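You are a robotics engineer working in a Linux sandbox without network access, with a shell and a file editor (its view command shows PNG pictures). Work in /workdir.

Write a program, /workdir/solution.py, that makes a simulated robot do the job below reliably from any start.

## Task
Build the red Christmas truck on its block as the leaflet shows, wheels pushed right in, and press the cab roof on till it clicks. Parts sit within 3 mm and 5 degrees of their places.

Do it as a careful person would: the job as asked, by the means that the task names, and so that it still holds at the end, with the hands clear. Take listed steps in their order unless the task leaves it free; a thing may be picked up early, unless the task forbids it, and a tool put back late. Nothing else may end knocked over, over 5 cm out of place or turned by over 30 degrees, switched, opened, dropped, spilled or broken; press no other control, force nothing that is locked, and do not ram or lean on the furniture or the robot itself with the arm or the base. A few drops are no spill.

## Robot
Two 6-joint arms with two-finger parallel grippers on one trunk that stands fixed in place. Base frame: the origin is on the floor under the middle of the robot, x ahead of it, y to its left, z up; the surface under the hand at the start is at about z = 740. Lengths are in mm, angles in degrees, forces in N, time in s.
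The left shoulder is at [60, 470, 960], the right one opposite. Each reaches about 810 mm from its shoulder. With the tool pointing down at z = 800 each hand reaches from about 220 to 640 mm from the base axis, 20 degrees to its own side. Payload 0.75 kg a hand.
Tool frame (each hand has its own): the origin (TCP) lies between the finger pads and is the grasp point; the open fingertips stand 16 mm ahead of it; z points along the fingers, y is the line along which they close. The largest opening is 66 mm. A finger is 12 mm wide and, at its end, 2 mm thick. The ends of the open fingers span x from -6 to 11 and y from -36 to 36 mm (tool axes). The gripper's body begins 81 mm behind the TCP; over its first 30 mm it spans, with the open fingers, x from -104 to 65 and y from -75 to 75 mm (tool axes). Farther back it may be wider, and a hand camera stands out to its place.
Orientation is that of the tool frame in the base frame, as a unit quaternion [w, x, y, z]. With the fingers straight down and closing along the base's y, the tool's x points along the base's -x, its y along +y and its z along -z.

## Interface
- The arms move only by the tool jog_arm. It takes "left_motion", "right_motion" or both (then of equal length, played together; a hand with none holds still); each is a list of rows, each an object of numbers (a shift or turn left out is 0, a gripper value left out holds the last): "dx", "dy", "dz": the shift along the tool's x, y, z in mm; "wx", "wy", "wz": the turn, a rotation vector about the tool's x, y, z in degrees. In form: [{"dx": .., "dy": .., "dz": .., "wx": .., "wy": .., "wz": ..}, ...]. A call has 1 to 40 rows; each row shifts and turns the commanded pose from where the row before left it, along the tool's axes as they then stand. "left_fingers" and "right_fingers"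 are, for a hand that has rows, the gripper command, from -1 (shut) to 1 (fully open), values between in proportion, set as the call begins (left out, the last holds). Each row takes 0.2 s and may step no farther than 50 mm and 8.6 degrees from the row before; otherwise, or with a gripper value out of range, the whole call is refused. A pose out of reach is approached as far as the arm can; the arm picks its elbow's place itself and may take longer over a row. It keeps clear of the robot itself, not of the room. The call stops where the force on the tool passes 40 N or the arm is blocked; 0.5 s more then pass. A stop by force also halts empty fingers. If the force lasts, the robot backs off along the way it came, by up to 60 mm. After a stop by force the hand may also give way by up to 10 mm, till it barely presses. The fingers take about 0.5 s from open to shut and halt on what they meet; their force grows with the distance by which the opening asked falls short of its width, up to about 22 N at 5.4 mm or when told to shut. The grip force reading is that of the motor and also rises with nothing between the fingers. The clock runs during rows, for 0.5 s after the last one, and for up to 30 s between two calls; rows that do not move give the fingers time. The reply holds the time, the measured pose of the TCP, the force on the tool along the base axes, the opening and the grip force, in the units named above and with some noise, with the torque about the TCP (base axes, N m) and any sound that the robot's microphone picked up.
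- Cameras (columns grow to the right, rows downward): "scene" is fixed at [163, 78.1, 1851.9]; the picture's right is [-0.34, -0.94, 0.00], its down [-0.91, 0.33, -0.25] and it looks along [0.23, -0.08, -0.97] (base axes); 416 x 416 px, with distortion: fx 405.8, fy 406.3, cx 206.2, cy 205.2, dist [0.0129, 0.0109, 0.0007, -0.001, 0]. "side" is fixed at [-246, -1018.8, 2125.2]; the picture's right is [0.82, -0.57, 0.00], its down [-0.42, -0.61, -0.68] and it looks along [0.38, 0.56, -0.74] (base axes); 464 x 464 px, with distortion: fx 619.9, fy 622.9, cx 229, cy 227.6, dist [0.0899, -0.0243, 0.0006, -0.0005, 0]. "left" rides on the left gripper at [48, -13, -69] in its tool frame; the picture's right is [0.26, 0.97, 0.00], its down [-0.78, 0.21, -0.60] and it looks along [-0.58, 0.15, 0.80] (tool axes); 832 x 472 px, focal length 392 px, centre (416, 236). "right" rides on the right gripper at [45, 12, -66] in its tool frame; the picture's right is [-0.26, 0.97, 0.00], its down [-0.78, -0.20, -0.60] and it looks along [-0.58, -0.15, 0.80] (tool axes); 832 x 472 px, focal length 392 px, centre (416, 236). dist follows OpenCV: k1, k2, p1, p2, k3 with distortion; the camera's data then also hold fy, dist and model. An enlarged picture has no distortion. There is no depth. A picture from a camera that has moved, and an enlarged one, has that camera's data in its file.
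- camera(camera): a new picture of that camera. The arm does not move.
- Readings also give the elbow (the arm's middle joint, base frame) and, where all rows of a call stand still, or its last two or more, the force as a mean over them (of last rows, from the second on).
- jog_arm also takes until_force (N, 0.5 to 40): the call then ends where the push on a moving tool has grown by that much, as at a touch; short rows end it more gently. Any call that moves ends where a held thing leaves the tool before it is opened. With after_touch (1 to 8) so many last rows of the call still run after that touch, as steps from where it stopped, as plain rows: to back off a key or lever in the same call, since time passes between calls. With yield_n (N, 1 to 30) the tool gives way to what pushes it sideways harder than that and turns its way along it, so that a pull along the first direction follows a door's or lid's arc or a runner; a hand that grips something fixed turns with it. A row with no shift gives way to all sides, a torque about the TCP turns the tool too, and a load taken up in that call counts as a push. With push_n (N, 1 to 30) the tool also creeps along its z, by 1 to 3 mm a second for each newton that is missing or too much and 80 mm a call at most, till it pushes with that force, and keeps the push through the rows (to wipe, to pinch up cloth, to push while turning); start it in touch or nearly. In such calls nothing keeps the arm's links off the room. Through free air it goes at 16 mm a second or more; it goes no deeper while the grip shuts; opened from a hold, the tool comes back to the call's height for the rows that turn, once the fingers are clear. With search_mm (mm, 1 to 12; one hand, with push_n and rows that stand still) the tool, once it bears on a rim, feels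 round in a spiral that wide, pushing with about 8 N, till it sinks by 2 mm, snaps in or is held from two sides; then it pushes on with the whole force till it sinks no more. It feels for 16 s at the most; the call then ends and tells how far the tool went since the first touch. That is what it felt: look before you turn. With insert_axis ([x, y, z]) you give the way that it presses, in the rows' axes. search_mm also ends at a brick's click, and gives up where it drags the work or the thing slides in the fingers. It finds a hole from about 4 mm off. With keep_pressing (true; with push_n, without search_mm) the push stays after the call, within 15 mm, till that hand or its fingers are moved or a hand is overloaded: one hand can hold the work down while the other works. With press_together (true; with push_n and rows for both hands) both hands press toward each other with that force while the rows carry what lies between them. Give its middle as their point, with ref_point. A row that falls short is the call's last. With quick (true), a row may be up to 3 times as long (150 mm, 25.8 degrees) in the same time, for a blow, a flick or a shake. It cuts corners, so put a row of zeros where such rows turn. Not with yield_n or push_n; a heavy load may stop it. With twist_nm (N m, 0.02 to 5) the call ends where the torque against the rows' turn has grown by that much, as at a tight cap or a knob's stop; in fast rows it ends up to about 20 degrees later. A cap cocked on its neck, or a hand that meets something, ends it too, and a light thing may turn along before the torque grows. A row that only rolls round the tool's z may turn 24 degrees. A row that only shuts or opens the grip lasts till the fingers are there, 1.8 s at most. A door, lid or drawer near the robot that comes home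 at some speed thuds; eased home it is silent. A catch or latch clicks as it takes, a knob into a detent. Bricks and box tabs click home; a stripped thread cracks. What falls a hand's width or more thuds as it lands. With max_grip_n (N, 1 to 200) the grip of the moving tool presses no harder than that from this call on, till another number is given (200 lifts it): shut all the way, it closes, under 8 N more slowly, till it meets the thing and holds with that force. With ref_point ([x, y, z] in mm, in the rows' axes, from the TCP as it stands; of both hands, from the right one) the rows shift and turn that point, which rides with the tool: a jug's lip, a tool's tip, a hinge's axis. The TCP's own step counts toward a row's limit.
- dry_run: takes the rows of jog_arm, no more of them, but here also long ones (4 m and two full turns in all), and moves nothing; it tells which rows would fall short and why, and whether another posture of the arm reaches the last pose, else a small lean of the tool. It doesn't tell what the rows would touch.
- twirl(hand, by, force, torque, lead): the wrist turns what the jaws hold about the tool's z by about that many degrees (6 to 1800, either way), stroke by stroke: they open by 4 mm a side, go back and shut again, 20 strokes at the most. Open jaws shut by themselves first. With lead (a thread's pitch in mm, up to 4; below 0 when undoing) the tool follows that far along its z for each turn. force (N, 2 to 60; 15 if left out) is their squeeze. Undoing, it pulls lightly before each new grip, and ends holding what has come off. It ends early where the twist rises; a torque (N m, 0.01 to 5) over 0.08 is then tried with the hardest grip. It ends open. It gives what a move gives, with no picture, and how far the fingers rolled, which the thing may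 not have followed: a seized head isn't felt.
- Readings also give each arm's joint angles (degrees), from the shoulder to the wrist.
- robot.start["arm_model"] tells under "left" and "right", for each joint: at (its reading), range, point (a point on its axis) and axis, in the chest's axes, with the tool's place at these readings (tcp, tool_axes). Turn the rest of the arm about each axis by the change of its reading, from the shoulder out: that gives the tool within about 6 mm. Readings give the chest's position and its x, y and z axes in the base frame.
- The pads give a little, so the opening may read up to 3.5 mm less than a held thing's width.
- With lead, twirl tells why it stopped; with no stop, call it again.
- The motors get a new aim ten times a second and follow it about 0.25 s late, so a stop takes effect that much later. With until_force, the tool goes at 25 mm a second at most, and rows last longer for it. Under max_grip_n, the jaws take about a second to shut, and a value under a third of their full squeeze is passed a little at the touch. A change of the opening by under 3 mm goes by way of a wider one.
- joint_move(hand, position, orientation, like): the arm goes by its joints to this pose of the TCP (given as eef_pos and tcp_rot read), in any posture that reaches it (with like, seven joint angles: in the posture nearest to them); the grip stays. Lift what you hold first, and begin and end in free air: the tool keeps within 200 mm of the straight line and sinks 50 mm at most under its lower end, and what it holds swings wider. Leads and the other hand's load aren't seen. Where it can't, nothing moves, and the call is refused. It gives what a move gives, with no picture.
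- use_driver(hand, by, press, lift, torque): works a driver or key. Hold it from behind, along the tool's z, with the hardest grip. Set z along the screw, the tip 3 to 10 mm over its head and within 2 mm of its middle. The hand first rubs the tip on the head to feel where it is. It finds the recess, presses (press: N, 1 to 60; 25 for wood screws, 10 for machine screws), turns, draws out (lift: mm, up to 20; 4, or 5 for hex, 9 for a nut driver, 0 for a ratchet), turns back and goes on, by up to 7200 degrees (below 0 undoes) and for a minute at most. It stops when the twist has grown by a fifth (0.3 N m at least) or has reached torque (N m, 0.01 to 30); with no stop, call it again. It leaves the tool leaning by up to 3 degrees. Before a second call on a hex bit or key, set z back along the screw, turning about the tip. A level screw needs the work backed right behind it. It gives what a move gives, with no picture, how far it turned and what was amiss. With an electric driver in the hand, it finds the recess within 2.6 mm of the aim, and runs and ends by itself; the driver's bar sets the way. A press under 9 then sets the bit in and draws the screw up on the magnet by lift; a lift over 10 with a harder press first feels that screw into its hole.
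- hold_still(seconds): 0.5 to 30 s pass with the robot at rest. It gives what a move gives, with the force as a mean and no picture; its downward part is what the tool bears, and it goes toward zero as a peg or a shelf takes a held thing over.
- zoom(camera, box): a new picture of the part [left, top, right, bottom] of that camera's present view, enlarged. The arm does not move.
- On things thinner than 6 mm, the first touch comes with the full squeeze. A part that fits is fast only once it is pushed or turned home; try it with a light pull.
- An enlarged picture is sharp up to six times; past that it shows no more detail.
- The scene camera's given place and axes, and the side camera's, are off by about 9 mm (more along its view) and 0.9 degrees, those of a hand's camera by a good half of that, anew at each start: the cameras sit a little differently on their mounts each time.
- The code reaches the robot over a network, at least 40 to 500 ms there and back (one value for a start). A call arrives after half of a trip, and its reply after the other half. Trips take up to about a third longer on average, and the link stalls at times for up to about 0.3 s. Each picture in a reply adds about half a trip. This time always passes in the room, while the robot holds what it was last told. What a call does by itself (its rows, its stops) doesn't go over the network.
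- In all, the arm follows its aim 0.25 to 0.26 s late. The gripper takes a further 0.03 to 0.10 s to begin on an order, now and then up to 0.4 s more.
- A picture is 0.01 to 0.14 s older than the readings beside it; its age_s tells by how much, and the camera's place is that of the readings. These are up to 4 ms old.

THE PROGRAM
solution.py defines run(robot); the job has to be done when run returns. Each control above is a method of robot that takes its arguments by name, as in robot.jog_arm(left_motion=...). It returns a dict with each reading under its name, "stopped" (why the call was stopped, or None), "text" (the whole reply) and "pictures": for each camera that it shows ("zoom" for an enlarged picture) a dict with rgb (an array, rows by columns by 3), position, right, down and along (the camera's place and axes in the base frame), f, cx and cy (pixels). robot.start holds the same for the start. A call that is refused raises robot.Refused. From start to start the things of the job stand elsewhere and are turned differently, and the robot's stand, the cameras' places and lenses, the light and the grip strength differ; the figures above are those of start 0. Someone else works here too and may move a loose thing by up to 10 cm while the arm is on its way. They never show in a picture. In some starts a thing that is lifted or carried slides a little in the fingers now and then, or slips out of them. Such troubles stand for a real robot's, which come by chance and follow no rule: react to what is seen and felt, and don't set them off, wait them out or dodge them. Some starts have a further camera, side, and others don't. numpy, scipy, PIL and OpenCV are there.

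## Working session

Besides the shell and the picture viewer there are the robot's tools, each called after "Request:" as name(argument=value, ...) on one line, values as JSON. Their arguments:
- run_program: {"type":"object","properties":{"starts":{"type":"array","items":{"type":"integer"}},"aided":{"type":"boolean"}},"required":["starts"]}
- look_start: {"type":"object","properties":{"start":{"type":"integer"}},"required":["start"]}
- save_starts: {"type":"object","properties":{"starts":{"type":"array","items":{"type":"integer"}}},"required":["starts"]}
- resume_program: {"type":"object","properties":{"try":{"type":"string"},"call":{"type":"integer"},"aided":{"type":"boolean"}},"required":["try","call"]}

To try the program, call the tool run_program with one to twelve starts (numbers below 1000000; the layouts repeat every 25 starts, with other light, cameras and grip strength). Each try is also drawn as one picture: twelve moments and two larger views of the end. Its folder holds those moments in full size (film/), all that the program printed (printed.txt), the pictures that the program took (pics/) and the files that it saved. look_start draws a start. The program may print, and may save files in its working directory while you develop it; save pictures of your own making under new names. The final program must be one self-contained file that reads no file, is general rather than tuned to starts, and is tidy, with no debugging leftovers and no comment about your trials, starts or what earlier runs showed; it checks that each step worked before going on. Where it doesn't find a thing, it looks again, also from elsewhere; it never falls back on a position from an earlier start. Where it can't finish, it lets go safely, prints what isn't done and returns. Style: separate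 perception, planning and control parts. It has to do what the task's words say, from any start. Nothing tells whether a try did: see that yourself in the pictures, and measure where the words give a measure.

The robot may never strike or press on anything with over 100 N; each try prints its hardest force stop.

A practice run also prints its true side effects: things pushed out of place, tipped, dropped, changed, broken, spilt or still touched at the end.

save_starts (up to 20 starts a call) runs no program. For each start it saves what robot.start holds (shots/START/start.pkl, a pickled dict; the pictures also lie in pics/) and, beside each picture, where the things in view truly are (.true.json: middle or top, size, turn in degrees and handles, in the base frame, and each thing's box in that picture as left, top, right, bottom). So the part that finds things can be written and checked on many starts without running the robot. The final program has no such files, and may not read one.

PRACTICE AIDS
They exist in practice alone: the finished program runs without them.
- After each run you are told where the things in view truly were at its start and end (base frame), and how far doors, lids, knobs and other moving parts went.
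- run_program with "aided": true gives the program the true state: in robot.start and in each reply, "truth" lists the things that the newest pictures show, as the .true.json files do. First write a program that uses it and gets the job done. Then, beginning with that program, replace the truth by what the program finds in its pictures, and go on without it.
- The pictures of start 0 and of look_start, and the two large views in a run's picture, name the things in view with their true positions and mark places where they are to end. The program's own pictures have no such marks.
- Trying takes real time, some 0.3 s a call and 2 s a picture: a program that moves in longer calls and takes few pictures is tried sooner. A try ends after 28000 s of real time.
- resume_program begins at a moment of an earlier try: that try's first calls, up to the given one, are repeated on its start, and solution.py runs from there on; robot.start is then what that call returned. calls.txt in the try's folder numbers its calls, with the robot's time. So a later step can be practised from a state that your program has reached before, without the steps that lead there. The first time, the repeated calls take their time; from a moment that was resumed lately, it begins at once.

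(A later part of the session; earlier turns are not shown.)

```bash
cd /workdir && ls && wc -l src/* dev/*.py
```

```text
dev
pics
runs
shots
solution.py
src
start0
  213 src/10_geometry.py
  193 src/20_solids.py
  105 src/25_kit.py
   28 src/26_bench.py
  118 src/28_kinds.py
  258 src/30_vision.py
  145 src/35_world.py
  282 src/50_planning.py
   24 dev/cal.py
   73 dev/dims.py
   32 dev/lib.py
   28 dev/plan.py
    9 dev/sheet.py
   16 dev/t5.py
   14 dev/t6.py
   53 dev/x0.py
 1591 total
```

```bash
cd /workdir && cat src/10_geometry.py src/20_solids.py
```

```text
"""Builds the wooden Christmas truck with two arms.

The file has these parts, in this order: geometry, shapes of the kit, perception, planning,
control, and the job itself. Lengths are in mm and angles in degrees. A pose is a 4 x 4 matrix,
a twist is a shift followed by a rotation vector.
"""
import os

for _name in ("OMP_NUM_THREADS", "OPENBLAS_NUM_THREADS"):
    os.environ.setdefault(_name, "1")

import itertools

import cv2
import numpy as np
from scipy.spatial import ConvexHull
from scipy.spatial.transform import Rotation

cv2.setNumThreads(1)

# ======================================================================================
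# Geometry
# ======================================================================================

RAD = np.pi / 180
X, Y, Z = np.eye(3)
norm = np.linalg.norm


def unit(v):
    v = np.asarray(v, float)
    return v / (norm(v, axis=-1, keepdims=True) + 1e-12)


def rot(vector):
    """Rotation matrix of a rotation vector."""
    return cv2.Rodrigues(np.asarray(vector, float) * RAD)[0]


def rotvec(matrix):
    return Rotation.from_matrix(matrix[..., :3, :3]).as_rotvec(degrees=True)


def pose(position=(0, 0, 0), rotation=None):
    out = np.eye(4)
    out[:3, 3] = position
    if rotation is not None:
        out[:3, :3] = rotation
    return out


def turn(vector):
    return pose(rotation=rot(vector))


def inv(t):
    back = t[:3, :3].T
    return pose(-back @ t[:3, 3], back)


def apply(t, points):
    return np.asarray(points) @ t[:3, :3].T + t[:3, 3]


def twisted(t, twist):
    """The pose shifted and turned along its own axes."""
    return t @ pose(twist[:3], rot(twist[3:]))


def twist_between(a, b):
    step = np.linalg.solve(a, b)
    return np.concatenate([step[..., :3, 3], rotvec(step)], -1)


def gap(a, b):
    """Distance and angle between two poses."""
    twist = twist_between(a, b)
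    return norm(twist[:3]), norm(twist[3:])


def blend(a, b, share):
    return twisted(a, twist_between(a, b) * share)


def angle(a, b):
    return np.arccos(np.clip(np.sum(unit(a) * unit(b), -1), -1, 1)) / RAD


def swing(a, b):
    """The smallest rotation that turns direction a into direction b."""
    axis = np.cross(a, b)
    if norm(axis) < 1e-9:
        axis = np.cross(a, X if abs(a[0]) < 0.9 else Y)
    return rot(unit(axis) * angle(a, b))


def squared_up(matrix):
    u, _, vt = np.linalg.svd(matrix)
    return u @ vt


class Frame:
    """A pose that rides on its parent frame."""

    def __init__(self, local=None, parent=None):
        self.local = np.eye(4) if local is None else local
        self.parent = parent

    @property
    def pose(self):
        return self.local if self.parent is None else self.parent.pose @ self.local

    @pose.setter
    def pose(self, value):
        self.local = value if self.parent is None else inv(self.parent.pose) @ value

    def attach(self, parent):
        where = self.pose
        self.parent = parent
        self.pose = where

    def rides_on(self, other):
        return self is other or (self.parent is not None and self.parent.rides_on(other))


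def rot_y(a):
    c, s, o = np.cos(a), np.sin(a), np.zeros_like(a)
    return np.stack([c, o, s, o, o + 1, o, -s, o, c], -1).reshape(np.shape(a) + (3, 3))


def rot_z(a):
    c, s, o = np.cos(a), np.sin(a), np.zeros_like(a)
    return np.stack([c, -s, o, s, c, o, o, o, o + 1], -1).reshape(np.shape(a) + (3, 3))


class Chain:
    """Closed-form kinematics of an arm: waist, shoulder, elbow and a spherical wrist.

    All joints are at zero when the arm points straight up. The methods take stacks as well.
    """

    def __init__(self, model, chest):
        real = [0, 1, 3, 4, 5, 6]
        point = apply(chest, np.array(model["point"])[real])
        axis = np.array(model["axis"])[real] @ chest[:3, :3].T
        tool = chest @ pose(model["tcp"], squared_up(np.array(model["tool_axes"]).T))
        self.shoulder = point[1]
        self.upper = norm(point[2] - point[1])
        self.fore = norm(point[4] - point[2])
        self.hand = norm(tool[:3, 3] - point[4])
        self.low, self.high = np.full(6, -np.inf), np.full(6, np.inf)
        self.middle = np.zeros(6)
        joints = self.inverse(tool)[0]
        sense = np.sign(np.sum(self.axes(joints)[1] * axis, 1))
        at = np.array(model["at"])[real]
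        ends = joints[:, None] + sense[:, None] * (np.array(model["range"])[real] - at[:, None])
        self.low, self.high = ends.min(1), ends.max(1)
        self.middle = ends.mean(1)

    def _links(self, joints):
        q = np.moveaxis(np.asarray(joints, float) * RAD, -1, 0)
        upper = rot_z(q[0]) @ rot_y(q[1])
        fore = upper @ rot_y(q[2]) @ rot_z(q[3])
        hand = fore @ rot_y(q[4]) @ rot_z(q[5])
        elbow = self.shoulder + self.upper * upper[..., 2]
        wrist = elbow + self.fore * fore[..., 2]
        return upper, fore, hand, elbow, wrist

    def elbow_and_wrist(self, joints):
        return self._links(joints)[3:]

    def forward(self, joints):
        _, _, hand, _, wrist = self._links(joints)
        out = np.zeros(hand.shape[:-2] + (4, 4))
        out[..., :3, :3] = hand
        out[..., :3, 3] = wrist + self.hand * hand[..., 2]
        out[..., 3, 3] = 1
        return out

    def axes(self, joints):
        """A point on each joint's axis, and its direction."""
        upper, fore, hand, elbow, wrist = self._links(joints)
        return (np.array([self.shoulder, self.shoulder, elbow, wrist, wrist, wrist]),
                np.array([Z, upper[:, 1], upper[:, 1], fore[:, 2], fore[:, 1], hand[:, 2]]))

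    def jacobian(self, joints):
        """Twist of the tool, in its own axes, for a degree of each joint."""
        tool = self.forward(joints)
        point, axis = self.axes(joints)
        shift = np.cross(axis, tool[:3, 3] - point) * RAD
        return np.hstack([shift @ tool[:3, :3], axis @ tool[:3, :3]]).T

    def inverse(self, tool):
        """Joint angles for a pose, and the degrees that they have to spare."""
        reach = tool[..., :3, 3] - self.hand * tool[..., :3, 2] - self.shoulder
        flat = np.hypot(reach[..., 0], reach[..., 1])
        cosine = (np.sum(reach ** 2, -1) - self.upper ** 2 - self.fore ** 2) / (
            2 * self.upper * self.fore)
        waist = np.arctan2(reach[..., 1], reach[..., 0])
        elbow = np.arccos(np.clip(cosine, -1, 1))
        lean = np.arctan2(flat, reach[..., 2]) - np.arctan2(
            self.fore * np.sin(elbow), self.upper + self.fore * np.cos(elbow))
        rest = np.swapaxes(rot_z(waist) @ rot_y(lean + elbow), -1, -2) @ tool[..., :3, :3]
        joints = np.stack([waist, lean, elbow, np.arctan2(rest[..., 1, 2], rest[..., 0, 2]),
                           np.arccos(np.clip(rest[..., 2, 2], -1, 1)),
                           np.arctan2(rest[..., 2, 1], -rest[..., 2, 0])], -1) / RAD
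        joints = (joints - self.middle + 180) % 360 - 180 + self.middle
        return joints, self.spare(joints)

    def spare(self, joints):
        """The degrees left to the nearest limit, or to a straight elbow or wrist."""
        spare = np.minimum(joints - self.low, self.high - joints).min(-1)
        return np.minimum(spare, np.minimum(joints[..., 2], joints[..., 4]) - 8)


# ======================================================================================
# Shapes
# ======================================================================================

(UNKNOWN, ROBOT, TABLE, BOARD, WOOD, SLATE, TYRE, HOLE, RED, GREEN, BARK, WHITE, GLASS,
 SHADE) = range(14)
COLOURS = np.array([(125, 125, 125), (35, 35, 37), (135, 146, 156), (160, 122, 84),
                    (208, 172, 120), (74, 73, 77), (58, 58, 60), (22, 18, 17), (176, 52, 52),
                    (50, 98, 62), (92, 56, 36), (205, 203, 203), (160, 180, 190),
                    (85, 50, 22)], np.float32)
EDGE_STEP = 2.0


class Solid:
    """A convex piece: the hull of some corners. A mark is a thin one, painted on a face."""

    def __init__(self, corners, material, face=None):
        hull = ConvexHull(corners)
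        self.corners = hull.points[hull.vertices]
        self.material = material
        self.is_mark = face is not None
        _, first = np.unique(np.round(hull.equations, 4) + 0.0, axis=0, return_index=True)
        self.planes = hull.equations[first]
        self.triangles = hull.points[hull.simplices]
        self.triangle_normals = hull.equations[:, :3]
        self.edges = []
        for i, k in zip(*np.nonzero(hull.neighbors > np.arange(len(hull.neighbors))[:, None])):
            n1, n2 = hull.equations[[i, hull.neighbors[i, k]], :3]
            if n1 @ n2 > 0.99999 or (self.is_mark and max(n1 @ face, n2 @ face) < 0.999):
                continue
            a, b = hull.points[np.delete(hull.simplices[i], k)]
            self.edges.append((a, b, face, face, True) if self.is_mark
                              else (a, b, n1, n2, n1 @ n2 < 0.6))

    def distance(self, points):
        """Signed distance; beside an edge it comes out too small."""
        return (points @ self.planes[:, :3].T + self.planes[:, 3]).max(-1)


def box(centre, size, material, face=None, bevel=0.0):
    signs = np.array(list(itertools.product((-1, 1), repeat=3)))
    half = np.array(size) / 2
    cuts = bevel * (1 - np.eye(3)) if bevel else [0]
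    return Solid(np.vstack([centre + signs * (half - cut) for cut in cuts]), material, face)


def lathe(foot, axis, profile, material, face=None, sides=20):
    """A turned piece; the profile lists (height, radius) along the axis."""
    a = np.arange(sides) * 2 * np.pi / sides
    u = np.roll(np.abs(axis), 1)
    ring = np.outer(np.cos(a), u) + np.outer(np.sin(a), np.cross(axis, u))
    return Solid(np.vstack([foot + axis * h + ring * r for h, r in profile]), material, face)


def spot(centre, face, radius, material=HOLE, height=0.05):
    return lathe(centre, face, [(-0.05, radius), (height, radius)], material, face)


def patch(centre, face, size, material=HOLE):
    return box(centre, np.array(size) + 0.1 * np.abs(face), material, face)


class Shape:
    """A union of solids, with points sampled along its edges and over its surface."""

    def __init__(self, solids):
        self.solids = solids
        self.bulk = [solid for solid in solids if not solid.is_mark]
        self.lows = np.array([solid.corners.min(0) for solid in solids])
        self.highs = np.array([solid.corners.max(0) for solid in solids])
        self.low, self.high = self.lows.min(0), self.highs.max(0)
        self.middle = (self.low + self.high) / 2
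        self.radius = norm(self.high - self.low) / 2
        self.corners = np.vstack([solid.corners for solid in self.bulk])
        self._edges = None
        self._skins = {}

    def distance(self, points, but=None):
        out = np.full(len(points), np.inf)
        for solid in self.bulk:
            if solid is not but:
                out = np.minimum(out, solid.distance(points))
        return out

    @property
    def edges(self):
        """Rows of point, tangent, the normals of the two faces, sharpness and length."""
        if self._edges is None:
            self._edges = np.vstack([self._open_edges(solid) for solid in self.solids])
        return self._edges

    def _open_edges(self, solid):
        rows = []
        for a, b, n1, n2, sharp in solid.edges:
            length = norm(b - a)
            count = max(1, round(length / EDGE_STEP + 0.13))
            points = a + np.outer((np.arange(count) + 0.5) / count, b - a)
            rest = np.concatenate([(b - a) / length, n1, n2, (sharp, length / count)])
            rows.append(np.hstack([points, np.tile(rest, (count, 1))]))
        rows = np.vstack(rows)
        if solid.is_mark:
            return rows
        point, n1, n2 = rows[:, :3], rows[:, 6:9].copy(), rows[:, 9:12].copy()
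        keep = self.distance(point, solid) > -0.1
        for own, other, columns in ((n1, n2, slice(6, 9)), (n2, n1, slice(9, 12))):
            inward = unit(own * np.sum(own * other, 1, keepdims=True) - other)
            buried = self.distance(point + 0.1 * own + 0.3 * inward, solid) < 0
            crease = self.distance(point + 0.3 * own + 0.6 * other, solid) < 0
            keep &= ~buried | crease
            rows[buried, columns] = other[buried]
        return rows[keep]

    def skin(self, step):
        """Points about a step apart on the surface, with their normals and materials."""
        if step not in self._skins:
            random, rows = np.random.default_rng(0), []
            for solid in self.bulk:
                a, b, c = solid.triangles.transpose(1, 0, 2)
                area = norm(np.cross(b - a, c - a), axis=1) / 2
                pick = random.choice(len(area), int(5 * area.sum() / step ** 2) + 1,
                                     p=area / area.sum())
                points = np.einsum("nk,nkd->nd", random.dirichlet(np.ones(3), len(pick)),
                                   solid.triangles[pick])
                normals = solid.triangle_normals[pick]
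                bare = self.distance(points + 0.2 * normals, solid) > 0
                rows.append(np.c_[points, normals, np.full(len(pick), solid.material)][bare])
            rows = np.vstack(rows)
            cells = np.floor((rows[:, :3] + 0.71 * step * rows[:, 3:6]) / step).astype(int)
            rows = rows[np.unique(cells @ (1, 1000, 1000000), return_index=True)[1]]
            for solid in self.solids:
                if solid.is_mark:
                    rows[solid.distance(rows[:, :3]) < 0.01, 6] = solid.material
            self._skins[step] = rows[:, :3], rows[:, 3:6], rows[:, 6].astype(int)
        return self._skins[step]

    def cast(self, origin, rays):
        """For each ray from the origin: how far it runs, and the material and normal met."""
        depth = np.full(len(rays), np.inf)
        material, normal = np.zeros(len(rays), int), np.zeros((len(rays), 3))
        slope = 1 / np.where(np.abs(rays) < 1e-9, 1e-9, rays)
        near, far = 0, np.inf
        for k in range(3):
            a = np.outer(self.lows[:, k] - origin[k], slope[:, k])
            b = np.outer(self.highs[:, k] - origin[k], slope[:, k])
            near, far = np.maximum(near, np.minimum(a, b)), np.minimum(far, np.maximum(a, b))
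        for solid, entry, crossing in zip(self.solids, near, near <= far):
            which = np.flatnonzero(crossing & (entry < depth))
            if not len(which):
                continue
            rate = rays[which] @ solid.planes[:, :3].T
            rate[rate == 0] = 1e-12
            reach = -(solid.planes[:, :3] @ origin + solid.planes[:, 3]) / rate
            entering = np.where(rate < 0, reach, -np.inf)
            face = entering.argmax(1)
            enter = entering[np.arange(len(which)), face]
            leave = np.where(rate > 0, reach, np.inf).min(1)
            hit = (enter > 0) & (enter <= leave) & (enter < depth[which])
            which = which[hit]
            depth[which], material[which] = enter[hit], solid.material
            normal[which] = solid.planes[face[hit], :3]
        return depth, material, normal


class Body(Frame):
    def __init__(self, name, shape, local=None, parent=None):
        super().__init__(local, parent)
        self.name = name
        self.shape = shape

    @property
    def middle(self):
        return apply(self.pose, self.shape.middle)


def cast(bodies, origin, rays):
    """Depth, material, normal and index of the body that each unit ray meets first."""
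    depth = np.full(len(rays), 1e4)
    material, normal = np.zeros(len(rays), int), np.tile(Z, (len(rays), 1))
    owner = np.full(len(rays), -1)
    for index, body in enumerate(bodies):
        where = body.pose
        offset = apply(where, body.shape.middle) - origin
        outside = offset @ offset - body.shape.radius ** 2
        which = np.flatnonzero(rays @ offset > (np.sqrt(outside) if outside > 0 else -np.inf))
        if len(which):
            d, m, n = body.shape.cast(apply(inv(where), origin), rays[which] @ where[:3, :3])
            hit = d < depth[which]
            which = which[hit]
            depth[which], material[which], owner[which] = d[hit], m[hit], index
            normal[which] = n[hit] @ where[:3, :3].T
    return depth, material, normal, owner
```

```bash
cd /workdir && cat src/25_kit.py src/26_bench.py src/28_kinds.py
```

```text
# The kit. All poses are given in the frame of the board: its origin is the middle of the
# board's top, x runs from the truck's nose to its tail. A part's own origin is the middle of the
# face with which it sits on the truck, and its axes are those of the truck.

def board_shape(length=349.6, width=609.6, thick=8.5, chock=(6.7, 19.7, 6), chock_y=135, cup=(39.6, 39.6, 8.9), cup_at=(130, 265), bar=(107.6, 19.6, 17.9), bar_at=(100, 195), bar_r=4.1, fence=(39.6, 7.8, 21.8), fence_at=(-143.5, 137.5, 47, -5), rack=(21.7, 67.6, 11.9), slot=(8, 58.2, 0)):
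    solids = [box((0, 0, -thick / 2), (length, width, thick), BOARD),
              box((0, 0, 8), (200, 60, 16), SHADE)]
    for side in (1, -1):
        solids += [box((x, side * chock_y, chock[2] / 2), chock, WOOD) for x in (-155, -115, -75, -35)]
        solids += [box((cup_at[0], side * cup_at[1], cup[2] / 2), cup, WOOD),
                   box((bar_at[0], side * bar_at[1], bar[2] / 2), bar, WOOD),
                   box((fence_at[3], side * fence_at[2], fence[2] / 2), fence, WOOD)]
        solids += [spot((bar_at[0] + x, side * bar_at[1], bar[2]), Z, bar_r, SHADE) for x in (-42, 42)]
    solids += [box((x, 0, fence[2] / 2), (fence[1], fence[0], fence[2]), WOOD) for x in fence_at[:2]]
    for x, y in ((-25, 245), (45, 260)):
        solids += [box((x, y, rack[2] / 2), rack, WOOD), patch((x, y, rack[2]), Z, slot, SHADE)]
    return Shape(solids)


def peg(x, y, z, radius, height):
    return lathe((x, y, z), Z, [(0, radius), (height - 1, radius), (height, radius - 1)], WOOD,
                 sides=16)


def chassis_shape(size=(263.8, 84, 19.8), bumper_at=(-135, 0, -11.5), bumper=(5.6, 83.8, 12.5), big=(3.95, 12.1), small=(2.95, 12.1), hood=(-100, -64), cab=(-17, 22), bed=(30, 114, 35), tree=(46, 98, 11.7), axle=(-82, 72, -9, 4.2), front=(-122, 7, 47.1), rear=(122, 7, 55)):
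    solids = [box((0, 0, -size[2] / 2), size, SLATE), box(bumper_at, bumper, WHITE, bevel=1.2),
              patch((front[0], 0, 0), Z, (*front[1:], 0)), patch((rear[0], 0, 0), Z, (*rear[1:], 0))]
    solids += [peg(x, 0, 0, *big) for x in hood]
    solids += [spot((x, 0, 0), Z, tree[2], TYRE) for x in tree[:2]]
    for side in (1, -1):
        solids += [peg(cab[0], side * cab[1], 0, *big)]
        solids += [peg(x, side * bed[2], 0, *small) for x in bed[:2]]
        solids += [spot((x, side * size[1] / 2, axle[2]), side * Y, axle[3]) for x in axle[:2]]
    return Shape(solids)


def wheel_shape(r=23, w=14, c=(2, 2), axle=(3.9, 22), hub=(15, 8.3), hub_h=(0.3, 0.8)):
    return Shape([lathe((0, 0, 0), -Y, [(0, r - c[1]), (c[0], r), (w - c[0], r), (w, r - c[1])], TYRE, sides=32),
                  lathe((0, 0, 0), Y, [(0, axle[0]), (axle[1] - 1, axle[0]), (axle[1], axle[0] - 1)], WOOD, sides=16),
                  spot((0, -w, 0), -Y, hub[0], WHITE, hub_h[0]), spot((0, -w, 0), -Y, hub[1], RED, hub_h[1])])


def fender(near, far, outer=33, inner=28, drop=10, end=65):
    a = np.linspace(-end, end, 11) * RAD
    return [Solid([(r * np.sin(b), y, r * np.cos(b) - drop) for b in pair for y in (near, far)
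                   for r in (inner, outer)], RED) for pair in zip(a, a[1:])]


def hood_shape(length=69.7, half=24.9, wall=24, top=37.5, out=57.9, arch=(34, 28, 10, 66.7)):
    a = np.linspace(0, np.pi, 19)
    section = [(half, 0), (-half, 0), *zip(half * np.cos(a), wall + (top - wall) * np.sin(a))]
    return Shape([Solid([(x, y, z) for x in (-length / 2, length / 2) for y, z in section], RED)]
                 + fender(half, out, *arch) + fender(-half, -out, *arch))


def cab_shape(size=(56, 84, 72), bevel=1.5, knob=(4, 8), pane=(54.5, 24, 68, 40), pane_x=0):
    return Shape([box((0, 0, size[2] / 2), size, RED, bevel=bevel), peg(0, 0, size[2], *knob),
                  patch((-size[0] / 2, 0, pane[0]), -X, (0, pane[2], pane[1]), GLASS)]
                 + [patch((pane_x, side * size[1] / 2, pane[0]), side * Y, (pane[3], 0, pane[1]), GLASS)
                    for side in (1, -1)])


def roof_shape(size=(57.4, 87.4, 14), bevel=1.8):
    return Shape([box((0, 0, size[2] / 2), size, WHITE, bevel=bevel)])


def grille_shape(size=(5.8, 45.6, 43.9), pitch=6.4, bar=(25, 3, 30)):
    return Shape([box((0, 0, size[2] / 2), size, WHITE)]
                 + [patch((-size[0] / 2, pitch * (k - 2.5), bar[0]), -X, (0, *bar[1:]), TYRE) for k in range(6)])


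def tailgate_shape(size=(5.8, 53.6, 43.9), bar=(22, 46, 4)):
    return Shape([box((0, 0, size[2] / 2), size, RED), patch((-size[0] / 2, 0, bar[0]), -X, (0, *bar[1:]), WHITE)])


def bed_side_shape(size=(115.8, 13.8, 34), out=22.9, arch=(34, 28, 10, 66.7), hole=(42, 3.5)):
    return Shape([box((0, 0, size[2] / 2), size, RED)] + fender(-size[1] / 2, -out, *arch)
                 + [spot((x, 0, size[2]), Z, hole[1]) for x in (-hole[0], hole[0])])


def rail_shape(post=(9.6, 11.6, 31.7), at=42, pin=(3, 12), slat=(111.6, 5.8, 9.8), heights=(9, 24)):
    solids = [box((0, 0, z), slat, WOOD) for z in heights]
    for x in (-at, at):
        solids += [box((x, 0, post[2] / 2), post, WOOD),
                   lathe((x, 0, 0), -Z, [(0, pin[0]), (pin[1] - 1, pin[0]), (pin[1], pin[0] - 1)], WOOD, sides=12)]
    return Shape(solids)


def tree_shape(trunk=10.8, t1=(24, 19, 32, 19, 50, 9.2), t2=(46, 16.5, 54, 16.5, 72, 7.4), t3=(68.5, 12.5, 79, 12.5, 100, 2)):
    return Shape([lathe((0, 0, 0), Z, [(0, trunk), (t1[0], trunk)], BARK)]
                 + [lathe((0, 0, 0), Z, np.reshape(t, (3, 2)), GREEN) for t in (t1, t2, t3)])


def finger_corners(side, levels):
    return [(x, side * y, z) for z, xs, ys in levels for x in xs for y in ys]


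def finger_shape(side, margin=0.0):
    """One finger in tool axes, shut. It is a wedge whose inner face leans in towards the tip."""
    m = margin
    wedge = [(16 + m, (-1.1 - m, 8.9 + m), (-m, 1.6 + m)), (-45, (-22.8 - m, 20.8 + m), (5.9 - m, 28.8 + m))]
    root = [wedge[1], (-53, (-29, 26), (6, 32)), (-62, (-29, 26), (6, 33)), (-81, (-23, 19), (8, 33))]
    return Shape([Solid(finger_corners(side, levels), ROBOT) for levels in (wedge, root)])


def gripper_shape(camera_y):
    """The gripper behind its fingers: bar, motor, wrist and the two cameras."""
    bracket = [(x, y, z) for y in (-24, 24)
               for x, z in ((-34, -118), (-34, -139), (-70, -143), (-108, -121), (-100, -99))]
    return Shape([box((-2.5, 0, -91), (45, 152, 24), ROBOT), box((1, 0, -102), (72, 40, 4), ROBOT),
                  box((-8, 0, -120), (54, 50, 36), ROBOT), Solid(bracket, ROBOT),
                  box((35, camera_y, -89), (34, 10, 10), ROBOT),
                  box((54, camera_y, -79), (24, 24, 26), ROBOT, bevel=5),
                  lathe((0, 0, 0), -Z, [(138, 25), (148, 36), (235, 38)], ROBOT, sides=10)])


def link_shape(length, radius):
    return Shape([lathe((0, 0, 0), Z, [(-radius, radius), (length, radius)], ROBOT, sides=8)])


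def table_shape():
    return Shape([box((184, 120, -19), (800, 1200, 20), TABLE)])


def divider_shape():
    return Shape([box((0, 0, 26.5), (210, 6, 53), WOOD), box((0, 0, 6), (100, 30, 12), UNKNOWN)])


def leaflet_shape():
    return Shape([Solid([(x, y, z) for y in (-210, 210) for x, z in ((-95, 0), (95, 0), (0, 281))],
                        WHITE)])


PAD = np.array([3.9, 0, 13])
WIDEST = 66.0
LEANS = tuple(range(-70, 71, 10))
ALL_ROUND = tuple(range(-180, 180, 15))


def pinches(points, closing, width, leans=LEANS, skews=(0,), cost=0.0, up=Z, depth=0.0):
    """Ways to grip across `closing` at these points: (tool pose in the part, width, cost).

    The tool comes from `up`, leans about the closing line and is skewed out of square with it.
    The point lies `depth` behind the pads.
    """
    out = []
    for point, lean, skew, side in itertools.product(points, leans, skews, (1, -1)):
        z = rot(lean * closing) @ -up
        tool = pose(point, np.stack([np.cross(side * closing, z), side * closing, z], 1))
        out.append((tool @ turn(skew * X) @ pose(depth * Z - PAD), width, cost + 0.25 * abs(skew)))
    return out


class Kind:
    """One sort of part: its shape, the turns that leave it the same, its grips and its rests.

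    `grips` has a row for each way to hold it and a column for each of those turns. A rest is
    the part's own direction that points up, with a cost for putting it down like that.
    """

    def __init__(self, name, shape, axis, folds, grips, rests):
        self.name, self.shape, self.axis, self.rests = name, shape, axis, rests
        self.is_round = folds > 2
        self.twins = np.array([turn(axis * 360 * k / folds) for k in range(folds)])
        tools, self.widths, self.costs = (np.array(column) for column in zip(*grips))
        self.grips = self.twins @ tools[:, None]


def wheel_kind():
    grips = pinches([(0, -7, 0)], X, 46, leans=range(-90, 91, 10), depth=3)
    return Kind("wheel", wheel_shape(), Y, 24, grips, [(Z, 2), (Y, 0)])


def hood_kind():
    grips = (pinches([(-28, 0, 19)], Y, 50, cost=1) + pinches([(0, 0, 27.5)], Y, 49, leans=(-10, 0, 10), cost=3))
    return Kind("hood", hood_shape(), Z, 2, grips, [(Z, 0)])


def cab_kind():
    grips = (pinches([(0, 0, 55)], X, 56, leans=ALL_ROUND)
             + pinches([(0, y, 55) for y in (-22, 22)], X, 56, cost=3))
    return Kind("cab", cab_shape(), Z, 1, grips, [(Z, 0)])


def roof_kind():
    grips = pinches([(0, 0, 8)], X, 57.4, leans=ALL_ROUND) + pinches([(0, 25, 8)], X, 57.4, cost=1)
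    return Kind("roof", roof_shape(), Z, 2, grips, [(Z, 0)])


def plate_kind(name, shape, flat_cost):
    half, top = shape.high[1:]
    grips = (pinches([(0, y, top - 6) for y in (7 - half, 0, half - 7)], X, 5.8, skews=(-5, 0, 5), cost=flat_cost)
             + pinches([(0, 0, top - 6)], Y, 2 * half, skews=(-10, 0, 10), cost=1))
    return Kind(name, shape, Z, 1, grips, [(X, 0), (-X, 0)])


def bed_side_kind():
    grips = pinches([(0, -15, 5)], X, 62.5, leans=range(20, 71, 10), cost=8)
    for x in (-52, -40, 0, 40, 52):
        grips += pinches([(x, 0, 25 if x else 29)], Y, 13.8, leans=range(-65, 66, 5), skews=(-5, 0, 5),
                         cost=(x / 45) ** 2)
    return Kind("bed side", bed_side_shape(), Z, 1, grips, [(Z, 0), (-Y, 0)])


def rail_kind():
    grips = (pinches([(42, 3, 31)], X, 9.6, leans=range(-70, -19, 10), cost=5)
             + pinches([(42, -3, 31)], X, 9.6, leans=range(20, 71, 10), cost=5))
    for x in (0, 26):
        grips += pinches([(x, 0, 24)], Y, 5.8, leans=range(-65, 66, 5), skews=(-5, 0, 5), cost=x / 50)
    grips += pinches([(42, 0, 25)], Y, 11.6, leans=range(-65, 66, 5), skews=(-5, 0, 5), cost=1)
    return Kind("stake rail", rail_shape(), Z, 2, grips, [(Y, 0)])


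def tree_kind():
    grips = (pinches([(0, 0, 50)], X, 33, leans=range(0, 121, 10), depth=5)
             + pinches([(0, 0, 74)], X, 25, leans=range(0, 121, 10), depth=5, cost=1))
    return Kind("tree", tree_shape(), Z, 24, grips, [(Z, 0)])


KINDS = (WHEEL, CAB, HOOD, ROOF, GRILLE, BED_SIDE, TAILGATE, TREE, RAIL) = (
    wheel_kind(), cab_kind(), hood_kind(), roof_kind(), plate_kind("grille", grille_shape(), 3),
    bed_side_kind(), plate_kind("tailgate", tailgate_shape(), 0), tree_kind(), rail_kind())


class Seat(Frame):
    """A part's place on the truck. The part goes in along `way`, guided for the last `depth`."""

    def __init__(self, name, kind, local, chassis, depth, way=-Z, on=None):
        super().__init__(local, chassis)
        self.name, self.kind, self.depth, self.way, self.on = name, kind, depth, way, on
        self.part = None


def truck_seats(chassis):
    """The seats in the order of the leaflet."""
    sides = (("left", 1, rot(180 * Z)), ("right", -1, np.eye(3)))
    wheels = [Seat(f"{end} {name} wheel", WHEEL, pose((x, 42 * sign, -9), facing), chassis, 22, -sign * Y)
              for name, sign, facing in sides for end, x in (("front", -82), ("rear", 72))]
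    cab = Seat("cab", CAB, pose((-17, 0, 0)), chassis, 12)
    beds = [Seat(f"{name} bed side", BED_SIDE, pose((72, 35 * sign, 0), facing), chassis, 12)
            for name, sign, facing in sides]
    return [*wheels, cab, Seat("hood", HOOD, pose((-82, 0, 0)), chassis, 12),
            Seat("roof", ROOF, pose((-17, 0, 72)), chassis, 8, on=cab),
            Seat("grille", GRILLE, pose((-122, 0, -12)), chassis, 12), *beds,
            Seat("tailgate", TAILGATE, pose((122, 0, -12)), chassis, 12),
            Seat("rear tree", TREE, pose((98, 0, -12)), chassis, 12),
            Seat("front tree", TREE, pose((46, 0, -12)), chassis, 12),
            *[Seat(f"{name} stake rail", RAIL, bed.local @ pose(34 * Z), chassis, 12, on=bed)
              for (name, _, _), bed in zip(sides, beds)]]
```

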